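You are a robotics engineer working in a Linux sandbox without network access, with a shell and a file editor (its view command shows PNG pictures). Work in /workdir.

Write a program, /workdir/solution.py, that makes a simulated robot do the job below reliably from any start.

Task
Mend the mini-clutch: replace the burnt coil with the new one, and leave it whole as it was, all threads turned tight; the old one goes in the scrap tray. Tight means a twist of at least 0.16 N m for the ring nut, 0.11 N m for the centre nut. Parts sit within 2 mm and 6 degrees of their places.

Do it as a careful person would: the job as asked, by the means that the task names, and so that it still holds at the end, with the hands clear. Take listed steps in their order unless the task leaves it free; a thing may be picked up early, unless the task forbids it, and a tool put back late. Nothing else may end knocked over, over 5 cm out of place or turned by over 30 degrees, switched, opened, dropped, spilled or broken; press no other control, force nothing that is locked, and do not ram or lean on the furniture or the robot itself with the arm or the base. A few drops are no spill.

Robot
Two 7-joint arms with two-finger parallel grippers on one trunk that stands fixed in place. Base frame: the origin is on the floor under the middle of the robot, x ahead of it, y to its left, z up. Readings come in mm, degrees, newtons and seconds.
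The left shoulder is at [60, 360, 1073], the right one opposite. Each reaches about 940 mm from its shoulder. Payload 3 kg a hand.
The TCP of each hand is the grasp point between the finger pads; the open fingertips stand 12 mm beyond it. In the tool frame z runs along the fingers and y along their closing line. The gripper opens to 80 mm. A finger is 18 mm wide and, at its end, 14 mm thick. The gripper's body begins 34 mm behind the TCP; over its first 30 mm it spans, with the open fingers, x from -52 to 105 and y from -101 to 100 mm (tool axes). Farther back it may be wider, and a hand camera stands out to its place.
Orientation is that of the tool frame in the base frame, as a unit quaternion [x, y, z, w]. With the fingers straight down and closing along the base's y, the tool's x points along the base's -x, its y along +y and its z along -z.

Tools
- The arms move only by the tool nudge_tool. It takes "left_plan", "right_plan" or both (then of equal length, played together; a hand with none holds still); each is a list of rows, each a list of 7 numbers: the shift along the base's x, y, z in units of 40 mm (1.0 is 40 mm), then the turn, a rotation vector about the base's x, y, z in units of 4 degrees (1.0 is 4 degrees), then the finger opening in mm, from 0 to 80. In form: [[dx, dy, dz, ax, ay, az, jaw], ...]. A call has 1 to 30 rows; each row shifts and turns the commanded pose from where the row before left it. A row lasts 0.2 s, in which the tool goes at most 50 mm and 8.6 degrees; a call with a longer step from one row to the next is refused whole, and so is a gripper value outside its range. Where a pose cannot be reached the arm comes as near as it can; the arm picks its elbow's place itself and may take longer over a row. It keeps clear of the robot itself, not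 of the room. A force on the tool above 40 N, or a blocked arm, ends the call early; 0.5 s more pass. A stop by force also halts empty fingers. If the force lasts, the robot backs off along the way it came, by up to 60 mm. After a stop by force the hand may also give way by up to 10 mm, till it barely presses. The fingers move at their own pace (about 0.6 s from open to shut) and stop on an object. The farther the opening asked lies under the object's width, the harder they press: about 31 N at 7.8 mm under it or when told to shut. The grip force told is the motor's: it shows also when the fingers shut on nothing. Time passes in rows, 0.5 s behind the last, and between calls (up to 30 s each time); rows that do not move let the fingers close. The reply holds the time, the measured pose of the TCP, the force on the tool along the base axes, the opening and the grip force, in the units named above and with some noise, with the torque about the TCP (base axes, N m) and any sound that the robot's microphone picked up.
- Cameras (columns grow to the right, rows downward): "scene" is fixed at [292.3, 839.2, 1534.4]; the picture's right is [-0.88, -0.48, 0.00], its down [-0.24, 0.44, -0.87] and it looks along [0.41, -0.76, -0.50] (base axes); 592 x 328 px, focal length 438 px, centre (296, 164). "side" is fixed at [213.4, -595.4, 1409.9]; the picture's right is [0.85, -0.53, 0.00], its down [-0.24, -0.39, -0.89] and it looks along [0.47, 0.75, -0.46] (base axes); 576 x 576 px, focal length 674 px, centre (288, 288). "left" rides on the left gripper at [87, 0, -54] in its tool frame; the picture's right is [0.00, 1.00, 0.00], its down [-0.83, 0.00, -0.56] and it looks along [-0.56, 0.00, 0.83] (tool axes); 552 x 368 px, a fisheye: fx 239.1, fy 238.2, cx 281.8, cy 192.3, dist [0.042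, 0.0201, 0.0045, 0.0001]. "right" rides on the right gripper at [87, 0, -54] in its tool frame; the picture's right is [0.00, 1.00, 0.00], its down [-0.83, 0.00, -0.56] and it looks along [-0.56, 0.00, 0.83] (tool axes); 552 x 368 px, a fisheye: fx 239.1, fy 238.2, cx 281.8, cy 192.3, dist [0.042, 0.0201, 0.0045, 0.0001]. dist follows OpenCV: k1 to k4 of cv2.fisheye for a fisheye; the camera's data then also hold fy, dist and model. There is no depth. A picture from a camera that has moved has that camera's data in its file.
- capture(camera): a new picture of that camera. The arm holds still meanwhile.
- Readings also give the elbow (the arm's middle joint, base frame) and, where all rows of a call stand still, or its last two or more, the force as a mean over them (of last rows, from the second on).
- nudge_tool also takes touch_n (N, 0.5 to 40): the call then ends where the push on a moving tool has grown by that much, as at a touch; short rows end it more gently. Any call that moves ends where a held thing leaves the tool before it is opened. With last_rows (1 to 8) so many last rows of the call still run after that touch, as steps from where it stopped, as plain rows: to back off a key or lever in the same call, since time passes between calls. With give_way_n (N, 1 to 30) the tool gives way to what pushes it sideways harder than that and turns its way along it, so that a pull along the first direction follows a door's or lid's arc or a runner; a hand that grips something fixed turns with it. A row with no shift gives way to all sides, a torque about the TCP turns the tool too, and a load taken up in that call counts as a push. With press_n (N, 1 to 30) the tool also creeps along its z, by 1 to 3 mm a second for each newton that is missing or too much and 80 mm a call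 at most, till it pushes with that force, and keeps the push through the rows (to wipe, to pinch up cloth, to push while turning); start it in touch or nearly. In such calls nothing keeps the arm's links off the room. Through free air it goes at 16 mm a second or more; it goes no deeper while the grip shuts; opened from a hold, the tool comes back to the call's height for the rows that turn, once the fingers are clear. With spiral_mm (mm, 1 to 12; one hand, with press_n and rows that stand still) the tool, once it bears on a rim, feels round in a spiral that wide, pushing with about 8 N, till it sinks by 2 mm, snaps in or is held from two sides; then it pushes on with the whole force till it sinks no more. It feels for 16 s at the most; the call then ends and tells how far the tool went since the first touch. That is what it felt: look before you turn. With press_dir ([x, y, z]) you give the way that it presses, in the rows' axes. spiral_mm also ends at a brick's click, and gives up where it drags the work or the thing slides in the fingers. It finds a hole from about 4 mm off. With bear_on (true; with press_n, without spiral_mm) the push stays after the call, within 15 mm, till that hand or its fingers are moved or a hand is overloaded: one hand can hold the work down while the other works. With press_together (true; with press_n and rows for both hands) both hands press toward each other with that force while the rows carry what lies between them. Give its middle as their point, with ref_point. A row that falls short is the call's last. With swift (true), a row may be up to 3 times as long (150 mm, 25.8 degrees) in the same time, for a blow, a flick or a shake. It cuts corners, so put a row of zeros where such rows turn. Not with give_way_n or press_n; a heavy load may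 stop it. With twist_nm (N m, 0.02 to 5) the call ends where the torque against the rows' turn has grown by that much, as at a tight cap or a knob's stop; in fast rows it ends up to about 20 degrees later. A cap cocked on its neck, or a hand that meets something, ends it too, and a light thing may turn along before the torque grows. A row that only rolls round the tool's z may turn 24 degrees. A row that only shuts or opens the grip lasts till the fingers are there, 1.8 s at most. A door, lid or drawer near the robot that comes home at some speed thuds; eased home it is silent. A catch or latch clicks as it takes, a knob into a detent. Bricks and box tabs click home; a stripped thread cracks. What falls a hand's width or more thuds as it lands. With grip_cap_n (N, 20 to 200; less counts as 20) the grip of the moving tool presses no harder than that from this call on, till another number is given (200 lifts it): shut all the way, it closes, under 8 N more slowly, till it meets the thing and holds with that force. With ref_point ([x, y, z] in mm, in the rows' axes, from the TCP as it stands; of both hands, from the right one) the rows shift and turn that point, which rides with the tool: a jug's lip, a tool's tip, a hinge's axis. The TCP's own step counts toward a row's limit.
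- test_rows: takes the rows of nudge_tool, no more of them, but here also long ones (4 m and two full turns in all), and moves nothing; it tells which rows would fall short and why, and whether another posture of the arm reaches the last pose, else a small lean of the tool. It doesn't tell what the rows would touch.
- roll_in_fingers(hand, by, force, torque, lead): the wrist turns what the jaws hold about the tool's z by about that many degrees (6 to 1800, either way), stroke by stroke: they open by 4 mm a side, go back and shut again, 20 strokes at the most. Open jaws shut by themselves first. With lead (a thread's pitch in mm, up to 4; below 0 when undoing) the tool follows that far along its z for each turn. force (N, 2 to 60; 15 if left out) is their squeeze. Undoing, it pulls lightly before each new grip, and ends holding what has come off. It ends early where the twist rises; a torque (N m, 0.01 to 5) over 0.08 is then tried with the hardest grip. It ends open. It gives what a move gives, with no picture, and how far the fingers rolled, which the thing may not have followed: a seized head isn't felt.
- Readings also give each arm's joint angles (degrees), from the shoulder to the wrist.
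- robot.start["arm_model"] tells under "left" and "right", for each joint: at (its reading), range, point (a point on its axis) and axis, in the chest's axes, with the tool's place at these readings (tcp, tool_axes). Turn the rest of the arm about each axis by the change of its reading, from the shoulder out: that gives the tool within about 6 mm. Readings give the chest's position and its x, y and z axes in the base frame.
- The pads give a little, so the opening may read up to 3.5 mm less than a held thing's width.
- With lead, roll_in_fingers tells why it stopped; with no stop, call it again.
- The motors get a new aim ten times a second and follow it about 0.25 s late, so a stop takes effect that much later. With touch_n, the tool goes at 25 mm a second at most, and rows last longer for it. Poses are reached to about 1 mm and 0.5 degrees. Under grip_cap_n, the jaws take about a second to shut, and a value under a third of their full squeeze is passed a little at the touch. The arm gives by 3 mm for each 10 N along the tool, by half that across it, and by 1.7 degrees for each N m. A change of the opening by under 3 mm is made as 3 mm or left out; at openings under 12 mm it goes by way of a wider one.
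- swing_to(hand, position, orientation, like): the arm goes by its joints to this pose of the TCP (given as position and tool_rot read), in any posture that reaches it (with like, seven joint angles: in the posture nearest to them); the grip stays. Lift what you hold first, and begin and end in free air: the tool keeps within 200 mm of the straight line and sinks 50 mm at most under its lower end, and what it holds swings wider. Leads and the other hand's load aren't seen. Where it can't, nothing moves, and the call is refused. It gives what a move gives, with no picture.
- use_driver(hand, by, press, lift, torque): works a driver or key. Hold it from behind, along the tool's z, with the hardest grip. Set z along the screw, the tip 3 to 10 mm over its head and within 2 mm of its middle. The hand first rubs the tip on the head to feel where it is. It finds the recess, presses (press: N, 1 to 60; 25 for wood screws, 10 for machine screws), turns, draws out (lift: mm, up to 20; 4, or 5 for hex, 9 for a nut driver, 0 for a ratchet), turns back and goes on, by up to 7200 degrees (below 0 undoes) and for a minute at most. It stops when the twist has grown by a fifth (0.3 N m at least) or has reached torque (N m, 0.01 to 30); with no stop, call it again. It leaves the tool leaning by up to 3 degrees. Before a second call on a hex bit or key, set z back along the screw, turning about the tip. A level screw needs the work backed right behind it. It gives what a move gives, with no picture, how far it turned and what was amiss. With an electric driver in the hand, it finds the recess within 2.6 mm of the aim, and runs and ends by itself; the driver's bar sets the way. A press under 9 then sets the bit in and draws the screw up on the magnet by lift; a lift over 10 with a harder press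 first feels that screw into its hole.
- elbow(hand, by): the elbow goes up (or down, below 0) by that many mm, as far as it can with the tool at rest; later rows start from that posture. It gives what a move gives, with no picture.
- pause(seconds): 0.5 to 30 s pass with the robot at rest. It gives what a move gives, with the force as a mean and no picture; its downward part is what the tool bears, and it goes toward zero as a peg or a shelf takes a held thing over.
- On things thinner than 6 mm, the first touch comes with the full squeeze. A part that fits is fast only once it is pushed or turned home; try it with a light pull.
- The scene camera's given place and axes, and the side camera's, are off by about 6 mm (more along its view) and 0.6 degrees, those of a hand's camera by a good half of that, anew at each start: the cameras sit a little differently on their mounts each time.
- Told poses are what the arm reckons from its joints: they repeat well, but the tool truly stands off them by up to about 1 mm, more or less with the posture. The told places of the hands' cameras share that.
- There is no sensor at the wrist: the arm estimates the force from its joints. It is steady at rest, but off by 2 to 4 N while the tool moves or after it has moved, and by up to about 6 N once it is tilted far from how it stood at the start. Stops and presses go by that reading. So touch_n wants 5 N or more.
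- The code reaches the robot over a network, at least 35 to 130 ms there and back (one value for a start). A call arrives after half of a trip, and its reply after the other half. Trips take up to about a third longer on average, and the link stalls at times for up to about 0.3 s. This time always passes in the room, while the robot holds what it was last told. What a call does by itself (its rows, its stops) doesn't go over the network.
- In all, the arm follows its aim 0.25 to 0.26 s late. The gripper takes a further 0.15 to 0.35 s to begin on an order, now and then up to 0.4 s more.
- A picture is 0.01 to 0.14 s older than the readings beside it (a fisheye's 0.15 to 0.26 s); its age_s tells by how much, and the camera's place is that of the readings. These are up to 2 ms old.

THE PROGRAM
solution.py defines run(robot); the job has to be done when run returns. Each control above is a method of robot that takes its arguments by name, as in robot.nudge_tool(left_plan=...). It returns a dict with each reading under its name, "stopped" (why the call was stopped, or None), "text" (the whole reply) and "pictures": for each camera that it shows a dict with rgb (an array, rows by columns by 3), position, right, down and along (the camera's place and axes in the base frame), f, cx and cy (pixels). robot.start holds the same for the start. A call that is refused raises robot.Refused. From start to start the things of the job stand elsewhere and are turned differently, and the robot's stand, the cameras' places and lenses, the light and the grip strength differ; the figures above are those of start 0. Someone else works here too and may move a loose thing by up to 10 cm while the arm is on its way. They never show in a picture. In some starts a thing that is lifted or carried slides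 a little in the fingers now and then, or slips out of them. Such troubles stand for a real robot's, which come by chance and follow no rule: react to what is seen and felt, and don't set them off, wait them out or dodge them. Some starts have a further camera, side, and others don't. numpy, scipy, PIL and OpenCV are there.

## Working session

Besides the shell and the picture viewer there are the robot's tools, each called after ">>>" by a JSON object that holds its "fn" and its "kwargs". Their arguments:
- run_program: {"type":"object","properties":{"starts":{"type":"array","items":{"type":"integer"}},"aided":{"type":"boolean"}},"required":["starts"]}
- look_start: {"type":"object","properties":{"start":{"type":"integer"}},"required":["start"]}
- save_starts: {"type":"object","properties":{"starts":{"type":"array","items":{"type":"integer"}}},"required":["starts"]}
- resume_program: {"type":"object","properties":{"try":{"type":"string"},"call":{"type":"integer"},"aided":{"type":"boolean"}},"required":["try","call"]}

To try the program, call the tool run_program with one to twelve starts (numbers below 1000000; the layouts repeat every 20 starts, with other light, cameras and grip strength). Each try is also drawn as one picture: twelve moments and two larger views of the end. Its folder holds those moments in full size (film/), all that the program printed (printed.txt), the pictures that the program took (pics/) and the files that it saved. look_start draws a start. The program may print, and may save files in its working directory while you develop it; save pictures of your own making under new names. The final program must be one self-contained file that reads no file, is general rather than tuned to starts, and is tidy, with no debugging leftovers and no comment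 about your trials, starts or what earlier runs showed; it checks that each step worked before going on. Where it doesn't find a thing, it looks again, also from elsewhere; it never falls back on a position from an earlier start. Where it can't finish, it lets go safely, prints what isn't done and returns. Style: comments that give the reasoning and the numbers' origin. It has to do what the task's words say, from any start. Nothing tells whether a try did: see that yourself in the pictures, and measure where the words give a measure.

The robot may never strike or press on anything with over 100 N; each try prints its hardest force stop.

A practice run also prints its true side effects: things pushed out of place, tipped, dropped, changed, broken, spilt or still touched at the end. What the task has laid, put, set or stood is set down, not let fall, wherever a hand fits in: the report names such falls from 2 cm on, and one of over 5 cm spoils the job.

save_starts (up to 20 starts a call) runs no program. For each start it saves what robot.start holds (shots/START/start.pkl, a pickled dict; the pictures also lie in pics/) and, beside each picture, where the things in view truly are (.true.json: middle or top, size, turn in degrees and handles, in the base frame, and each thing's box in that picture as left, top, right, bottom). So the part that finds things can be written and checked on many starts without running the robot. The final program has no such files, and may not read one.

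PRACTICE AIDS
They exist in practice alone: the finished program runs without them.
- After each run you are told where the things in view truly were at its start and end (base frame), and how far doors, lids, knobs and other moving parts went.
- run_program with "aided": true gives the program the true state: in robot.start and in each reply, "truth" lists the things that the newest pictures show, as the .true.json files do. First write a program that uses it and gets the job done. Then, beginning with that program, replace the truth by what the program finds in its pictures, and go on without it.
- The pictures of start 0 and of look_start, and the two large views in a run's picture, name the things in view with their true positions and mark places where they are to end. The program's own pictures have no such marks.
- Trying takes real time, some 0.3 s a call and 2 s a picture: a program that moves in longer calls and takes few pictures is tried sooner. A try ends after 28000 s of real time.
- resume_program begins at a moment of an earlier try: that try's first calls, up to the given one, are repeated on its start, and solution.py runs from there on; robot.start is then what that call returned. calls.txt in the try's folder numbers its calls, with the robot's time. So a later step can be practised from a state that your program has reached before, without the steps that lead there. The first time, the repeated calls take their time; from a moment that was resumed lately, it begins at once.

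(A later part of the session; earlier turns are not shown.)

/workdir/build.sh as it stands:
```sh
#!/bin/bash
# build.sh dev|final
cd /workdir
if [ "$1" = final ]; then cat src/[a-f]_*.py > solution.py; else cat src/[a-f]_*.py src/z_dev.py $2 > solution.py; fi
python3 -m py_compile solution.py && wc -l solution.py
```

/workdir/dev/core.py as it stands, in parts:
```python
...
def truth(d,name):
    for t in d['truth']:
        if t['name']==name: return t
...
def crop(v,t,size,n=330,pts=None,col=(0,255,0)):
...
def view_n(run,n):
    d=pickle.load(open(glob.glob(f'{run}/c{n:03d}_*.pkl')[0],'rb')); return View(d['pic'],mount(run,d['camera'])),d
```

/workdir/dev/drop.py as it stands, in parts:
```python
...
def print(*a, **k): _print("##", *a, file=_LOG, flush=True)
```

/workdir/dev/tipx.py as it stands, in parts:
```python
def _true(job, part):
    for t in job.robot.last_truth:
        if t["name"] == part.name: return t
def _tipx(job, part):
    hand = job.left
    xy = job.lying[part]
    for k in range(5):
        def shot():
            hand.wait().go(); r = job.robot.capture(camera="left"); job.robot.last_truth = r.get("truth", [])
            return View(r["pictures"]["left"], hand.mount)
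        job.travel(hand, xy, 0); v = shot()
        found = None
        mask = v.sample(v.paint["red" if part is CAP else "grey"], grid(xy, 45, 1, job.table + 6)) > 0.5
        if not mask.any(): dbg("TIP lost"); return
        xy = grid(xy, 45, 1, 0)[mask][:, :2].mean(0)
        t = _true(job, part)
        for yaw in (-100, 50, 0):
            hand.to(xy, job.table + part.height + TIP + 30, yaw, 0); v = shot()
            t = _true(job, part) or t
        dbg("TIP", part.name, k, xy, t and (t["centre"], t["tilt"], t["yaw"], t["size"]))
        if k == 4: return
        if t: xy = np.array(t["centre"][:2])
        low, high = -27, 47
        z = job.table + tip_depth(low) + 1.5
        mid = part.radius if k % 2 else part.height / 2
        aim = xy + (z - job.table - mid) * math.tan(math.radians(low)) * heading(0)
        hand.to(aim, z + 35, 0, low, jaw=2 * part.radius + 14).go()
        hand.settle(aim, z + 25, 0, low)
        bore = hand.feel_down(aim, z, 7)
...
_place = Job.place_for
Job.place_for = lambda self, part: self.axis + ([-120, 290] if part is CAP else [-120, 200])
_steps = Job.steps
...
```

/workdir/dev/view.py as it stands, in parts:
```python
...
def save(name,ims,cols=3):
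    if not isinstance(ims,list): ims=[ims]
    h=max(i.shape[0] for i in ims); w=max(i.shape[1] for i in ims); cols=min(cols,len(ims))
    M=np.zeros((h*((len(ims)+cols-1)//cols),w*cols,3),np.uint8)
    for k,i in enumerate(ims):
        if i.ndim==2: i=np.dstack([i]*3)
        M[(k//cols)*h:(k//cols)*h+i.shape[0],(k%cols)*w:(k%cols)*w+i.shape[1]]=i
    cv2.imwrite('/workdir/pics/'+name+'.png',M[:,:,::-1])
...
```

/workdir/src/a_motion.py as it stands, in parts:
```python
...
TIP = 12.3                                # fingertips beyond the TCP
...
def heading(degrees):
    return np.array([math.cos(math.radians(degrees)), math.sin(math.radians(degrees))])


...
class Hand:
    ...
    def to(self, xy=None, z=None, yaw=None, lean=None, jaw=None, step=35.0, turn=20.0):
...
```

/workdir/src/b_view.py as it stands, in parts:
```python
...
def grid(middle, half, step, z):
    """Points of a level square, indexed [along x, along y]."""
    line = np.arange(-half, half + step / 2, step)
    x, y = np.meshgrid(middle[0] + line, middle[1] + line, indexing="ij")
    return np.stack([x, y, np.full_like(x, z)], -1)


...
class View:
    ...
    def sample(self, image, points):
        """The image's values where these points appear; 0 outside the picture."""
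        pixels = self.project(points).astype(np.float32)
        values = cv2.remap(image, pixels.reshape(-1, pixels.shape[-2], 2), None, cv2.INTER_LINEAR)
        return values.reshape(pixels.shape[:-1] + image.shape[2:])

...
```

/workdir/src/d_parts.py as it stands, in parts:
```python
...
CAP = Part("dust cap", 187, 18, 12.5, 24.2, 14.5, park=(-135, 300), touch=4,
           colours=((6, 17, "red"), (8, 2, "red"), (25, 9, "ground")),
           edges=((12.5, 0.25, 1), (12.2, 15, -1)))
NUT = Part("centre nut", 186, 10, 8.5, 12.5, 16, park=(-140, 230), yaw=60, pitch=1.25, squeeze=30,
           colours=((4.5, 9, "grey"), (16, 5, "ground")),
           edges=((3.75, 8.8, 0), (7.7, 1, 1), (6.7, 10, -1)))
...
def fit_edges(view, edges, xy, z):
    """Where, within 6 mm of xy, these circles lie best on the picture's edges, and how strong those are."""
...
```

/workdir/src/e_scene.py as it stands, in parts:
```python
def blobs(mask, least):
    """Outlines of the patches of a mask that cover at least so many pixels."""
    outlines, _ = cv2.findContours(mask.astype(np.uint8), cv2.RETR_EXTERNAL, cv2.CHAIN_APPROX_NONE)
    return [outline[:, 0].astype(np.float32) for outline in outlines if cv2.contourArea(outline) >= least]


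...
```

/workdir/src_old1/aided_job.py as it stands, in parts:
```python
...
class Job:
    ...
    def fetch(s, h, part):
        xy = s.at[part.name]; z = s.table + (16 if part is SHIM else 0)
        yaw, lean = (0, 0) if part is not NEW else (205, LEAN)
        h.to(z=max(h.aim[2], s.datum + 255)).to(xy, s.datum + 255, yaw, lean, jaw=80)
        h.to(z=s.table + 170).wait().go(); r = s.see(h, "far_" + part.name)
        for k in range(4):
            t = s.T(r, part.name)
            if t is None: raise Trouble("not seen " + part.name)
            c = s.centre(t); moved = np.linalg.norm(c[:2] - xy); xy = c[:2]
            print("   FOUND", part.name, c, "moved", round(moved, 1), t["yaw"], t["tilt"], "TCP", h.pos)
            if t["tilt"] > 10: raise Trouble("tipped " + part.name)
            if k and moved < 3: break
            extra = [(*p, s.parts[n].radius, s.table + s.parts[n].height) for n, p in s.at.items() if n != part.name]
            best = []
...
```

```bash
cd /workdir; grep -h '>> TIP\|^##' runs/039*/log.txt | cut -c1-200; grep -B5 -m1 '^## the left' runs/039_start54/log.txt | cut -c1-330
```

```text
   >> TIP dust cap 0 [603.31 380.76] ([601.0, 380.0, 849.0], 0, -90.0, [25.0, 25.0, 18.0])
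   >> TIP bore False w 24.2 24.2 z 18.5
   >> TIP dust cap 1 [620.07 377.5 ] ([617.0, 377.0, 849.0], 180, -92.0, [25.0, 25.0, 18.0])
   >> TIP bore False w 24.2 24.2 z 16.300000000000068
   >> TIP dust cap 2 [618.8  384.32] ([614.0, 383.0, 852.0], 90, -89.0, [25.0, 25.0, 18.0])
## the left arm was stopped on its way; trying again
## the dust cap has been moved; trying again
   >> TIP dust cap 0 [597.89 383.76] ([593.0, 383.0, 853.0], 90, -90.0, [25.0, 25.0, 18.0])
   >> TIP bore False w 24.2 24.2 z 15.800000000000068
   >> TIP dust cap 1 [586.36 382.52] ([584.0, 382.0, 849.0], 0, -53.0, [25.0, 25.0, 18.0])
   >> TIP bore False w 23.9 23.9 z 18.100000000000023
   >> TIP dust cap 2 [606.96 386.62] None
   >> TIP bore False w 24.2 24.2 z 15.200000000000045
   >> TIP dust cap 3 [607.47 386.01] ([602.0, 386.0, 853.0], 90, -90.0, [25.0, 25.0, 18.0])
   >> TIP bore False w 23.9 23.9 z 15.0
   >> TIP dust cap 4 [601.69 388.95] ([599.0, 388.0, 849.0], 0, -49.0, [25.0, 25.0, 18.0])
   >> TIP centre nut 0 [599.46 290.05] ([600.0, 290.0, 845.0], 0, 120.0, [17.0, 17.0, 10.0])
   >> TIP bore False w 12.2 12.2 z 16.700000000000045
   >> TIP centre nut 1 [591.37 286.14] ([588.0, 286.0, 847.0], 104, 73.0, [17.0, 17.0, 10.0])
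   >> TIP bore False w 15.9 15.9 z 14.600000000000023
   >> TIP centre nut 2 [579.12 288.76] ([578.0, 288.0, 845.0], 180, 30.0, [17.0, 17.0, 10.0])
   >> TIP bore False w 15.6 15.6 z 15.5
   >> TIP centre nut 3 [564.08 288.65] ([562.0, 288.0, 847.0], 104, 68.0, [17.0, 17.0, 10.0])
   >> TIP bore False w 15.6 15.6 z 14.700000000000045
   >> TIP centre nut 4 [552.12 289.02] ([552.0, 289.0, 845.0], 0, 150.0, [17.0, 17.0, 10.0])
## The clutch is whole again with the new coil, and the burnt one is in the tray.
   >> TIP dust cap 0 [600.91 430.94] ([601.0, 430.0, 849.0], 0, -90.0, [25.0, 25.0, 18.0])
   >> TIP bore False w 24.3 24.3 z 18.90000000000009
   >> TIP dust cap 1 [617.69 429.32] ([617.0, 428.0, 849.0], 180, -91.0, [25.0, 25.0, 18.0])
   >> TIP bore False w 24.3 24.3 z 16.40000000000009
   >> TIP dust cap 2 [618.73 428.52] ([616.0, 428.0, 853.0], 90, -90.0, [25.0, 25.0, 18.0])
   >> TIP bore False w 24.3 24.3 z 16.0
   >> TIP dust cap 3 [613.99 426.63] ([614.0, 426.0, 849.0], 0, -98.0, [25.0, 25.0, 18.0])
   >> TIP bore False w 24.0 24.0 z 18.0
   >> TIP dust cap 4 [634.92 423.34] ([634.0, 423.0, 849.0], 180, -79.0, [25.0, 25.0, 18.0])
   >> TIP centre nut 0 [598.73 340.77] ([601.0, 340.0, 845.0], 0, 120.0, [17.0, 17.0, 10.0])
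   >> TIP bore False w 12.3 12.3 z 17.100000000000023
   >> TIP centre nut 1 [591.12 337.26] ([590.0, 337.0, 847.0], 104, 74.0, [17.0, 17.0, 10.0])
   >> TIP bore False w 15.6 15.6 z 14.700000000000045
   >> TIP centre nut 2 [578.03 339.3 ] ([579.0, 339.0, 845.0], 180, 32.0, [17.0, 17.0, 10.0])
   >> TIP bore False w 15.6 15.6 z 15.300000000000068
   >> TIP centre nut 3 [561.9  339.64] ([563.0, 338.0, 847.0], 104, 68.0, [17.0, 17.0, 10.0])
   >> TIP bore False w 15.6 15.6 z 14.5
   >> TIP centre nut 4 [551.58 338.2 ] ([559.0, 417.0, 845.0], 0, 137.0, [17.0, 17.0, 10.0])
## The clutch is whole again with the new coil, and the burnt one is in the tray.
130 t=213.2 settle<_tipx dustcap l n=2 d=[-0.1 -0.5 -1. ] jaw=39  p=[610.4, 383.3, 883.6] ypr=[ -0.1 -27.1  -0.1] F=[1.4, -0.1, -2.2] T=-0.1 w=39.3 g=0.0  
131 t=214.2 settle<_tipx dustcap l n=2 d=[-0.  -0.3 -2.2] jaw=39  p=[610.4, 383.2, 881.7] ypr=[ -0.2 -27.1  -0.1] F=[1.5, 0.8, -1.5] T=-0.15 w=39.3 g=0.1  
132 t=216.5 feel_down<_tipx dustcap l n=9 d=[ -0.   -0.2 -25.3] jaw=39 {'touch_n': 7} p=[610.8, 383.1, 856.2] ypr=[ -0.1 -27.1  -0.1] F=[1.5, 1.5, -1.5] T=-0.12 w=39.3 g=0.0  
133 t=217.9 shut<_tipx dustcap l n=1 d=[0. 0. 0.] jaw=0 {'grip_cap_n': 30} p=[610.9, 383.2, 856.1] ypr=[ -0.1 -27.1  -0.1] F=[1.1, 1.5, -1.3] T=-0.1 w=23.9 g=27.4  
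134 t=221.0 _tipx<_park2 dustcap l n=13 d=[ 0.  0. 20.] jaw=0  p=[609.9, 383.8, 876.8] ypr=[-0.1 26.7 -0.2] F=[0.6, 0.3, -0.8] T=-0.1 w=0.0 g=27.6 stopped in row 11 (left hand): the held thing left the tool; the commanded pose is now the measured one 
## the left arm was stopped on its way; trying again
```

```bash
cd /workdir; cat > /tmp/m.py <<'E'
exec(open('/workdir/dev/core.py').read())
ims=[]
for run,name,paint in (('runs/039_start60','dust cap','red'),('runs/039_start60','centre nut','grey'),('runs/039_start54','centre nut','grey')):
    seen={}
    for f in sorted(glob.glob(run+'/c*_tipx-shot_'+name.replace(' ','')+'.pkl')):
        n=int(os.path.basename(f)[1:4]); v,d=view_n(run,n); t=truth(d,name)
        if not t or v.eye[2]>1050: continue
        k=round(t['tilt']); seen[k]=seen.get(k,0)+1
        if seen[k]>3: continue
        im=crop(v,t['centre'],36,170)
        import copy
        w=copy.copy(v); w.rgb=np.dstack([v.paint['thing']*255,v.paint[paint]*255,v.paint[paint]*255]).astype(np.float32)
        m=crop(w,t['centre'],36,170)[...,1]>128
        im[m&~(cv2.erode(m.astype(np.uint8),np.ones((3,3)))>0)]=(0,255,0)
        cv2.putText(im,str(k),(2,14),0,.5,(0,0,255),1)
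        ims.append(im)
save('f',ims,9)
E
python3 /tmp/m.py
```

```text
(no output)
```

View /workdir/pics/f.png

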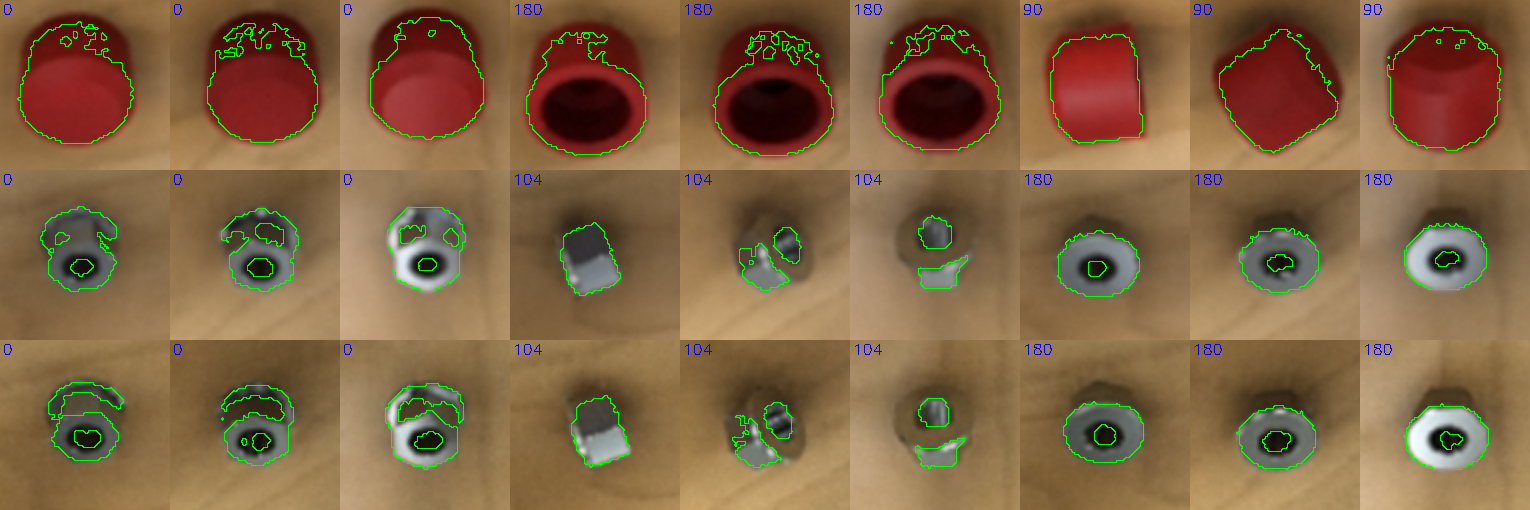

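```bash
cd /workdir; python3 - <<'E'
s=open('dev/tipx.py').read()
s=s.replace('''        for yaw in (-100, 50, 0):
            hand.to(xy, job.table + part.height + TIP + 30, yaw, 0); v = shot()
            t = _true(job, part) or t
''','''        for yaw in (-100, 40):
            hand.to(xy + 70 * heading(yaw), job.table + 50, yaw, 15); v = shot()
            t = _true(job, part) or t
            hand.to(xy, job.table + part.height + TIP + 30, yaw, 0); v = shot()
            t = _true(job, part) or t
''').replace('for k in range(5)','for k in range(4)').replace('if k == 4','if k == 3').replace("[-120, 290] if part is CAP else [-120, 200]","[-120, 310] if part is CAP else [-100, 230]")
open('dev/tipx.py','w').write(s)
E
./build.sh dev dev/tipx.py
```

```text
1227 solution.py
```

>>> {"fn": "run_program", "kwargs": {"starts": [0,3,12,17,18], "aided": true}}

```text
start 0: the program ran to its end; ended at 478 s after 267 calls; force stops 0; side effects: none; picture: runs/040_start0/film.png
truly, at the start (base frame, mm): new coil middle [782.0, -76.0, 852.0], turned -108.0 degrees; six-rib pulley middle [720.0, 140.0, 992.0], turned -90.0 degrees; clutch plate middle [720.0, 140.0, 1013.0], turned -90.0 degrees; dust cap middle [720.0, 140.0, 1036.0], turned -90.0 degrees; burnt coil middle [705.0, 140.0, 982.0], turned -90.0 degrees; scrap top [615.0, -90.0, 844.0], turned -90.0 degrees
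truly, at the end (base frame, mm): new coil middle [782.0, -76.0, 852.0], turned -108.0 degrees; six-rib pulley middle [720.0, 140.0, 992.0], turned -90.0 degrees; clutch plate middle [720.0, 140.0, 1013.0], turned -90.0 degrees; centre nut middle [583.0, 368.0, 847.0], turned 68.0 degrees; dust cap middle [608.0, 447.0, 849.0], turned -95.0 degrees; burnt coil middle [705.0, 140.0, 982.0], turned -90.0 degrees; scrap top [615.0, -90.0, 844.0], turned -90.0 degrees; scrap tray middle [615.0, -90.0, 855.0], turned -90.0 degrees; leaflet middle [929.0, 282.0, 973.0], turned -99.0 degrees
truly, parts that move: spare ring pliers grip turns from 0 (shut) to 9 (open) degrees: -0 at the start, -0 to -0 on the way, -0 at the end
The clutch is whole again with the new coil, and the burnt one is in the tray.

start 3: the program ran to its end; ended at 466 s after 265 calls; force stops 0; side effects: none; picture: runs/040_start3/film.png
truly, at the start (base frame, mm): new coil middle [767.0, -63.0, 852.0], turned -81.0 degrees; six-rib pulley middle [720.0, 90.0, 992.0], turned -90.0 degrees; clutch plate middle [720.0, 90.0, 1013.0], turned -90.0 degrees; dust cap middle [720.0, 90.0, 1036.0], turned -90.0 degrees; burnt coil middle [705.0, 90.0, 982.0], turned -90.0 degrees; scrap top [615.0, -140.0, 844.0], turned -90.0 degrees; scrap tray middle [615.0, -140.0, 855.0], turned -90.0 degrees
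truly, at the end (base frame, mm): new coil middle [767.0, -63.0, 852.0], turned -81.0 degrees; six-rib pulley middle [720.0, 90.0, 992.0], turned -90.0 degrees; clutch plate middle [720.0, 90.0, 1013.0], turned -90.0 degrees; centre nut middle [583.0, 315.0, 847.0], turned 68.0 degrees; dust cap middle [634.0, 448.0, 849.0], turned -77.0 degrees; burnt coil middle [705.0, 90.0, 982.0], turned -90.0 degrees; scrap top [615.0, -140.0, 844.0], turned -90.0 degrees; scrap tray middle [615.0, -140.0, 855.0], turned -90.0 degrees
truly, parts that move: spare ring pliers grip turns from 0 (shut) to 9 (open) degrees: -0 at the start, -0 to -0 on the way, -0 at the end
The clutch is whole again with the new coil, and the burnt one is in the tray.

start 12: the program ran to its end; ended at 473 s after 267 calls; force stops 0; side effects: none; picture: runs/040_start12/film.png
truly, at the start (base frame, mm): new coil middle [764.0, -109.0, 852.0], turned -103.0 degrees; six-rib pulley middle [720.0, 90.0, 992.0], turned -90.0 degrees; clutch plate middle [720.0, 90.0, 1013.0], turned -90.0 degrees; dust cap middle [720.0, 90.0, 1036.0], turned -90.0 degrees; burnt coil middle [705.0, 90.0, 982.0], turned -90.0 degrees; scrap top [615.0, -140.0, 844.0], turned -90.0 degrees
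truly, at the end (base frame, mm): new coil middle [764.0, -109.0, 852.0], turned -103.0 degrees; six-rib pulley middle [720.0, 90.0, 992.0], turned -90.0 degrees; clutch plate middle [720.0, 90.0, 1013.0], turned -90.0 degrees; centre nut middle [583.0, 318.0, 847.0], turned 68.0 degrees; dust cap middle [554.0, 402.0, 849.0], turned -117.0 degrees; burnt coil middle [705.0, 90.0, 982.0], turned -90.0 degrees; scrap top [615.0, -140.0, 844.0], turned -90.0 degrees; scrap tray middle [615.0, -140.0, 855.0], turned -90.0 degrees
truly, parts that move: spare ring pliers grip turns from 0 (shut) to 9 (open) degrees: -0 at the start, -0 to -0 on the way, -0 at the end
The clutch is whole again with the new coil, and the burnt one is in the tray.

start 17: the program ran to its end; ended at 473 s after 270 calls; force stops 0; side effects: none; picture: runs/040_start17/film.png
truly, at the start (base frame, mm): new coil middle [766.0, -151.0, 852.0], turned -91.0 degrees; six-rib pulley middle [720.0, 90.0, 992.0], turned -90.0 degrees; clutch plate middle [720.0, 90.0, 1013.0], turned -90.0 degrees; dust cap middle [720.0, 90.0, 1036.0], turned -90.0 degrees; burnt coil middle [705.0, 90.0, 982.0], turned -90.0 degrees; scrap top [615.0, -140.0, 844.0], turned -90.0 degrees
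truly, at the end (base frame, mm): new coil middle [766.0, -151.0, 852.0], turned -91.0 degrees; six-rib pulley middle [720.0, 90.0, 992.0], turned -90.0 degrees; clutch plate middle [720.0, 90.0, 1013.0], turned -90.0 degrees; centre nut middle [581.0, 317.0, 847.0], turned 69.0 degrees; dust cap middle [605.0, 395.0, 849.0], turned -91.0 degrees; burnt coil middle [705.0, 90.0, 982.0], turned -90.0 degrees; scrap top [615.0, -140.0, 844.0], turned -90.0 degrees; scrap tray middle [615.0, -140.0, 855.0], turned -90.0 degrees; leaflet middle [940.0, 135.0, 973.0], turned -77.0 degrees
truly, parts that move: spare ring pliers grip turns from 0 (shut) to 9 (open) degrees: -0 at the start, -0 to -0 on the way, -0 at the end
The clutch is whole again with the new coil, and the burnt one is in the tray.

start 18: the program ran to its end; ended at 487 s after 270 calls; force stops 0; side effects: none; picture: runs/040_start18/film.png
truly, at the start (base frame, mm): new coil middle [783.0, 33.0, 852.0], turned -84.0 degrees; six-rib pulley middle [720.0, 190.0, 992.0], turned -90.0 degrees; clutch plate middle [720.0, 190.0, 1013.0], turned -90.0 degrees; dust cap middle [720.0, 190.0, 1036.0], turned -90.0 degrees; burnt coil middle [705.0, 190.0, 982.0], turned -90.0 degrees; scrap top [615.0, -40.0, 844.0], turned -90.0 degrees
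truly, at the end (base frame, mm): new coil middle [783.0, 33.0, 852.0], turned -84.0 degrees; six-rib pulley middle [720.0, 190.0, 992.0], turned -90.0 degrees; clutch plate middle [720.0, 190.0, 1013.0], turned -90.0 degrees; centre nut middle [579.0, 417.0, 847.0], turned 68.0 degrees; dust cap middle [609.0, 494.0, 849.0], turned -68.0 degrees; burnt coil middle [705.0, 190.0, 982.0], turned -90.0 degrees; scrap top [615.0, -40.0, 844.0], turned -90.0 degrees; scrap tray middle [615.0, -40.0, 855.0], turned -90.0 degrees
truly, parts that move: spare ring pliers grip turns from 0 (shut) to 9 (open) degrees: -0 at the start, -0 to -0 on the way, -0 at the end
The clutch is whole again with the new coil, and the burnt one is in the tray.
```

```bash
cd /workdir; grep -h '>> TIP [dc]' runs/040*/log.txt | sed -e 's/.*TIP //' -e 's/\[[^]]*\]//g' | tr -d '(),' | awk '{printf "%s%s:%s ", ($3==0?"\n"$2" ":""), $3, $4}'; echo; cat > /tmp/m.py <<'E'
exec(open('/workdir/dev/core.py').read())
ims=[]
import copy
for name,paint,per in (('dust cap','red',1),('centre nut','grey',2)):
  for run in sorted(glob.glob('runs/040*')):
    seen={}
    for f in sorted(glob.glob(run+'/c*_tipx-shot_'+name.replace(' ','')+'.pkl')):
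        n=int(os.path.basename(f)[1:4]); v,d=view_n(run,n); t=truth(d,name)
        if not t or v.eye[2]>1050 or np.linalg.norm(v.eye[:2]-t['centre'][:2])>30: continue
        k=round(t['tilt']); seen[k]=seen.get(k,0)+1
        if seen[k]>(3 if 80<k<110 else 1) or (name=='dust cap' and (k==0 or seen[k]>1)): continue
        im=crop(v,t['centre'],36,140)
        w=copy.copy(v); w.rgb=np.dstack([v.paint['thing']*255,v.paint[paint]*255,v.paint[paint]*255]).astype(np.float32)
        m=crop(w,t['centre'],36,140)[...,0]>128
        im[m&~(cv2.erode(m.astype(np.uint8),np.ones((3,3)))>0)]=(0,255,0)
        cv2.putText(im,str(k),(2,14),0,.5,(0,0,255),1)
        ims.append(im)
save('f',ims,10)
E
python3 /tmp/m.py
```

```text
cap 0:0 1:180 2:90 3:0 
nut 0:0 1:104 2:180 3:104 
cap 0:0 1:None 2:90 3:0 
nut 0:0 1:104 2:180 3:104 
cap 0:0 1:None 2:90 3:0 
nut 0:0 1:104 2:180 3:104 
cap 0:0 1:180 2:90 3:0 
nut 0:0 1:104 2:180 3:104 
cap 0:0 1:180 2:90 3:0 
nut 0:0 1:104 2:None 3:104 
```

View /workdir/pics/f.png

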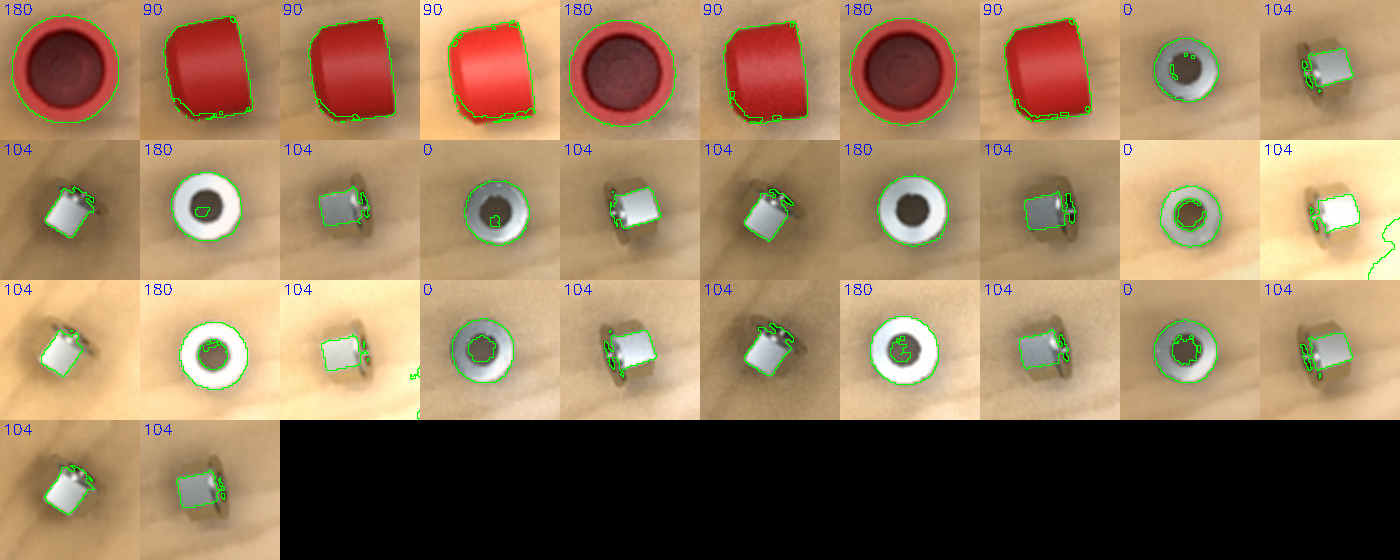

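```bash
cd /workdir; cat > /tmp/m.py <<'E'
exec(open('/workdir/dev/core.py').read())
import collections
UP={CAP:((9,18,0),(12.5,18,-1)), NUT:((3.75,10,0),(8.25,10,0))}
def likeness(view,part,xy,z):
    step, like, reach = 2.0, 1.0, 8
    for radius, height, paint in part.colours:
        rim = math.ceil(radius / step) + 1
        cells = np.arange(-rim, rim + 1) * step
        ring = np.clip(1 - abs(np.hypot(cells[:, None], cells) - radius) / step, 0, 1)
        flat = view.sample(view.paint[paint], grid(xy, reach + rim * step, step, z + height))
        like = like * cv2.filter2D(flat, -1, ring / ring.sum())[rim:-rim, rim:-rim]
    return cv2.GaussianBlur(like, (0, 0), 1.0).max()
res=collections.defaultdict(list)
for part in (CAP,NUT):
  for run in sorted(glob.glob('runs/040*')+glob.glob('runs/039*')):
    for f in sorted(glob.glob(run+'/c*_tipx-shot_'+part.name.replace(' ','')+'.pkl')):
        n=int(os.path.basename(f)[1:4]); v,d=view_n(run,n); t=truth(d,part.name)
        if not t: continue
        xy=np.array(t['centre'][:2]); k=round(t['tilt']); off=np.linalg.norm(v.eye[:2]-xy)
        kind='far' if v.eye[2]>1050 else 'top' if off<30 else 'near'
        if kind=='top':
            pts=grid(xy,26,0.25,840+part.height*0.8)
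            b=max(blobs(v.sample(v.paint['thing'],pts)>0.5,100),key=len)
            (cy,cx),s,a=cv2.minAreaRect(b)
            res[part.name,kind,k].append((min(s)/4,max(s)/4,np.hypot(cx/4-26,cy/4-26),((-a-t['yaw'])+45)%90-45 if 80<k<110 else 0))
        else: res[part.name,kind,k].append((likeness(v,part,xy,840),fit_edges(v,part.edges,xy,840)[1],fit_edges(v,UP[part],xy,840)[1],fit_edges(v,UP[part],xy,840)[1]-fit_edges(v,part.edges,xy,840)[1]))
for k in sorted(res): r=np.array(res[k]); print(k,len(r),'min',r.min(0),'max',r.max(0))
E
python3 /tmp/m.py
```

```text
('centre nut', 'far', 0) 9 min [ 0.95  0.69  0.7  -0.01] max [0.98 0.98 0.99 0.01]
('centre nut', 'far', 104) 14 min [ 0.26  0.48  0.49 -0.03] max [0.56 0.64 0.62 0.03]
('centre nut', 'far', 180) 6 min [0.95 0.73 0.77 0.04] max [0.98 1.11 1.18 0.07]
('centre nut', 'near', 0) 20 min [ 0.57  0.51  0.39 -0.12] max [ 0.85  0.82  0.71 -0.02]
('centre nut', 'near', 104) 32 min [ 0.38  0.37  0.34 -0.05] max [0.81 0.6  0.57 0.04]
('centre nut', 'near', 180) 14 min [0.79 0.53 0.61 0.06] max [0.91 0.82 1.02 0.2 ]
('centre nut', 'top', 0) 11 min [14.75 15.21  0.34  0.  ] max [16.2  16.4   2.02  0.  ]
('centre nut', 'top', 104) 20 min [ 8.21  9.71  0.14 21.19] max [14.93 20.95 20.29 31.5 ]
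('centre nut', 'top', 180) 8 min [15.66 16.5   0.43  0.  ] max [17.68 17.78  1.7   0.  ]
('dust cap', 'far', 0) 15 min [ 0.86  0.72  0.51 -0.22] max [ 0.92  0.84  0.64 -0.17]
('dust cap', 'far', 90) 9 min [ 0.75  0.61  0.48 -0.19] max [ 0.85  0.71  0.53 -0.13]
('dust cap', 'far', 180) 6 min [ 0.77  0.67  0.66 -0.02] max [0.9  0.75 0.74 0.04]
('dust cap', 'near', 0) 39 min [ 0.19  0.4   0.2  -0.36] max [ 0.93  0.78  0.46 -0.2 ]
('dust cap', 'near', 90) 22 min [ 0.58  0.39  0.31 -0.19] max [ 0.9   0.51  0.38 -0.03]
('dust cap', 'near', 180) 15 min [0.55 0.49 0.61 0.08] max [0.92 0.59 0.71 0.18]
('dust cap', 'top', 0) 16 min [ 5.25 24.07  0.27  0.  ] max [25.25 52.   23.38  0.  ]
('dust cap', 'top', 90) 10 min [ 4.   23.25  0.28 -1.  ] max [21.75 52.   24.    2.  ]
('dust cap', 'top', 180) 6 min [ 1.5  26.37  0.62  0.  ] max [27.01 52.   25.25  0.  ]
```

```bash
cd /workdir && cat build.sh && wc -l src/* && cat src/a_motion.py
```

```text
#!/bin/bash
# build.sh dev|final
cd /workdir
if [ "$1" = final ]; then cat src/[a-f]_*.py > solution.py; else cat src/[a-f]_*.py src/z_dev.py $2 > solution.py; fi
python3 -m py_compile solution.py && wc -l solution.py
  193 src/a_motion.py
   84 src/b_view.py
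   63 src/c_calib.py
   97 src/d_parts.py
  131 src/e_scene.py
  527 src/f_job.py
   85 src/z_dev.py
 1180 total
"""Replace the burnt coil of a small compressor clutch.

The left hand takes the stack apart (dust cap, centre nut, clutch plate, gap shim, ring nut, pulley) and
parks the parts. The right hand carries the burnt coil to the scrap tray and fits the new one. The left hand
then builds the stack up again and tightens both nuts.

The fits leave about a millimetre, which is less than the cameras' mounts are off. So each hand camera is first
calibrated on the table's grain, the shaft is found by touch, and each parked part is looked at once where it
was let go, which shows what error is left. Lengths are in mm, angles in degrees, forces in N.
"""
import contextlib
import functools
import itertools
import math
from dataclasses import dataclass, replace

import cv2
import numpy as np
from scipy.ndimage import gaussian_filter1d, maximum_filter
from scipy.optimize import least_squares
from scipy.spatial.transform import Rotation

DOWN = Rotation.from_quat([0, 1, 0, 0])   # fingers straight down, closing along the base's y
TIP = 12.3                                # fingertips beyond the TCP
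GIVE = 0.7                                # what the arm yields along the fingers, for each newton
HARDEST = 200                             # the grip cap that lifts the cap
SHAFT = 202                               # top of the shaft above the table
TRAVEL = 262                              # TCP above the table: the deepest load (38) clears the shaft by 22
UNDONE, DONE_UP = 85, -215                # a screwing stroke: five flats of a nut, within the last joint's range


class Trouble(Exception):
    """A step did not work."""


class Missed(Trouble):
    """A pick or a placing did not work and may be tried again."""


class Dropped(Missed):
    """The held part has left the fingers."""


# ---------------------------------------------------------------- the arms

def attitude(yaw, lean=0.0):
    """Tool orientation: fingers down, turned by yaw, then leaned so that the camera side rises."""
    return Rotation.from_euler("ZY", [yaw, lean], degrees=True) * DOWN


def heading(degrees):
    return np.array([math.cos(math.radians(degrees)), math.sin(math.radians(degrees))])


def turned(xy, degrees):
    return xy[0] * heading(degrees) + xy[1] * heading(degrees + 90)


class Hand:
    """One arm. to() queues rows and run() plays them; the aim is x, y, z, yaw, lean."""

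    def __init__(self, robot, side):
        self.robot, self.side = robot, side
        self.sign = 1 if side == "left" else -1
        self.rows, self.jaw = [], 80.0
        self.mount = np.zeros(6)   # the camera's error, see View
        self.axis = None           # the compressor's shaft as this arm reckons it
        self.held = None           # the loose part in the jaws,
        self.ahead = 0.0           # how far its axis is from the TCP along heading(yaw),
        self.home_yaw = 0.0        # and the yaw at which it is turned as it was on the shaft
        self.note(robot.start)
        self.sync(turn=True)

    def note(self, reply):
        self.reply = reply
        self.pos = np.array(reply[self.side + "_position"], float)
        self.rot = Rotation.from_quat(reply[self.side + "_tool_rot"])
        self.width = reply[self.side + "_grip_width"]
        self.twist = reply[self.side + "_wrist_torque"][2]
        yaw, self.lean, _ = (self.rot * DOWN.inv()).as_euler("ZYX", degrees=True)
        middle = -65 * self.sign   # middle of the last joint's range, as a yaw
        self.yaw = (yaw - middle + 180) % 360 - 180 + middle

    def sync(self, turn=False):
        """Count the next rows from where the tool is, not from where it was sent."""
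        if turn:
            self.aim, self.aim_rot = np.array([*self.pos, self.yaw, self.lean]), self.rot
        self.aim[:3] = self.pos
        return self

    def to(self, xy=None, z=None, yaw=None, lean=None, jaw=None, step=35.0, turn=20.0):
        goal = self.aim.copy()
        for where, value in ((slice(0, 2), xy), (2, z), (3, yaw), (4, lean)):
            if value is not None:
                goal[where] = value
        if jaw is not None:
            self.jaw = float(min(jaw, 80))
        if (self.aim_rot * attitude(*self.aim[3:]).inv()).magnitude() > 1e-3:
            self._row(self.aim)
        start, way = self.aim, goal - self.aim
        if max(abs(start[4]), abs(goal[4])) > 1.5 or np.linalg.norm(way[:3]) > 1.6:
            turn = min(turn, 8.0)   # only a pure roll may exceed 8.6 degrees a row
        count = max(1, math.ceil(np.linalg.norm(way[:3]) / step), math.ceil(np.hypot(*way[3:]) / turn))
        for k in range(1, count + 1):
            self._row(start + way * k / count)
        return self

    def _row(self, aim):
        rot = attitude(*aim[3:])
        turn = (rot * self.aim_rot.inv()).as_rotvec(degrees=True)
        self.rows.append([*map(float, (aim[:3] - self.aim[:3]) / 40), *map(float, turn / 4), self.jaw])
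        self.aim, self.aim_rot = aim, rot

    def by(self, dz, **how):
        return self.to(z=self.aim[2] + dz, **how)

    def wait(self, rows=1, jaw=None):
        if jaw is not None:
            self.jaw = float(min(jaw, 80))
        self.rows += [[0.0] * 6 + [self.jaw]] * rows
        return self

    def run(self, **options):
        """Play the queued rows. Returns False if a touch or a force ended them early."""
        rows, self.rows, stopped = self.rows, [], None
        while rows and not stopped:
            self.note(self.robot.nudge_tool(**{self.side + "_plan": rows[:30]}, **options))
            rows, stopped = rows[30:], self.reply["stopped"]
        if stopped:
            self.sync(turn=True)
        if self.held and (self.width < self.held.width - 4 or "left the tool" in (stopped or "")):
            part, self.held = self.held, None
            raise Dropped(f"the {part.name} slipped out of the fingers")
        return not stopped

    def go(self):
        """Play the queued rows as a move through free air."""
        if not self.run():
            raise Missed(f"the {self.side} arm was stopped on its way")

    def settle(self, xy, z, yaw, lean=0.0):
        """Come down to a pose in short steps until one of them lands well: each adds up to 0.5 mm of error."""
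        for above in (3.0, 1.5, 0.0, 0.5, 0.0):
            self.to(xy, z + above, yaw, lean, step=15).wait().go()
            off = np.linalg.norm(self.sync().pos[:2] - xy)
            if above < 2 and off < 0.3:
                break
        if off > 2 or abs(self.yaw - yaw) > 3:
            raise Missed(f"the {self.side} arm does not reach {np.round(xy)}")

    def feel_down(self, xy, z, push, step=3.0):
        """Sink toward z. Returns True if something bore before that.

        The force estimate wanders by up to 4 N, so a touch only counts once a second try gets no deeper."""
        yaw, lean = self.aim[3:]
        for _ in range(8):
            before = self.pos[2]
            if self.to(xy, z, yaw, lean, step=step).run(touch_n=push):
                return self.pos[2] > z + 1.6
            if before - self.pos[2] < 0.5:
                break
        return self.pos[2] > z + 1

    def press(self, force):
        """Bear down with this force on what lies just under the tool, then lift off. Returns the height reached."""
        self.wait(14).run(press_n=force)
        reached = self.pos[2]
        self.sync().by(GIVE * force + 12, step=5).go()
        self.sync()
        return reached

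    def shut(self, squeeze):
        self.wait(jaw=0).run(grip_cap_n=squeeze)

    def look(self):
        """A picture at rest; the extra row outlasts the arm's lag and the picture's age."""
        self.wait().go()
        return View(self.robot.capture(camera=self.side)["pictures"][self.side], self.mount)


def tip_depth(lean):
    """How far the fingertips reach below the TCP; they are 18 mm wide, less their rounded corners."""
    return TIP * math.cos(math.radians(lean)) + 8 * abs(math.sin(math.radians(lean)))


def hand_points(opening):
    """Points that fill the hand, in the tool frame: fingers, their links, body, its lug, camera and wrist."""
    jaw = min(opening, 80) / 2
    boxes = [(-9, 9, jaw, jaw + 14, -15, 12), (-9, 9, jaw, jaw + 26, -34, -15), (-17, 17, 0, 102, -105, -34),
             (-52, -17, 0, 16, -80, -46), (69, 110, 0, 25, -85, -50), (-44, 44, 0, 44, -200, -112)]
    half = [point for box in boxes for point in itertools.product(
        *(np.linspace(low, high, 2 + int((high - low) / 12)) for low, high in zip(box[::2], box[1::2])))]
    return np.concatenate([half, np.array(half) * [1, -1, 1]])
```

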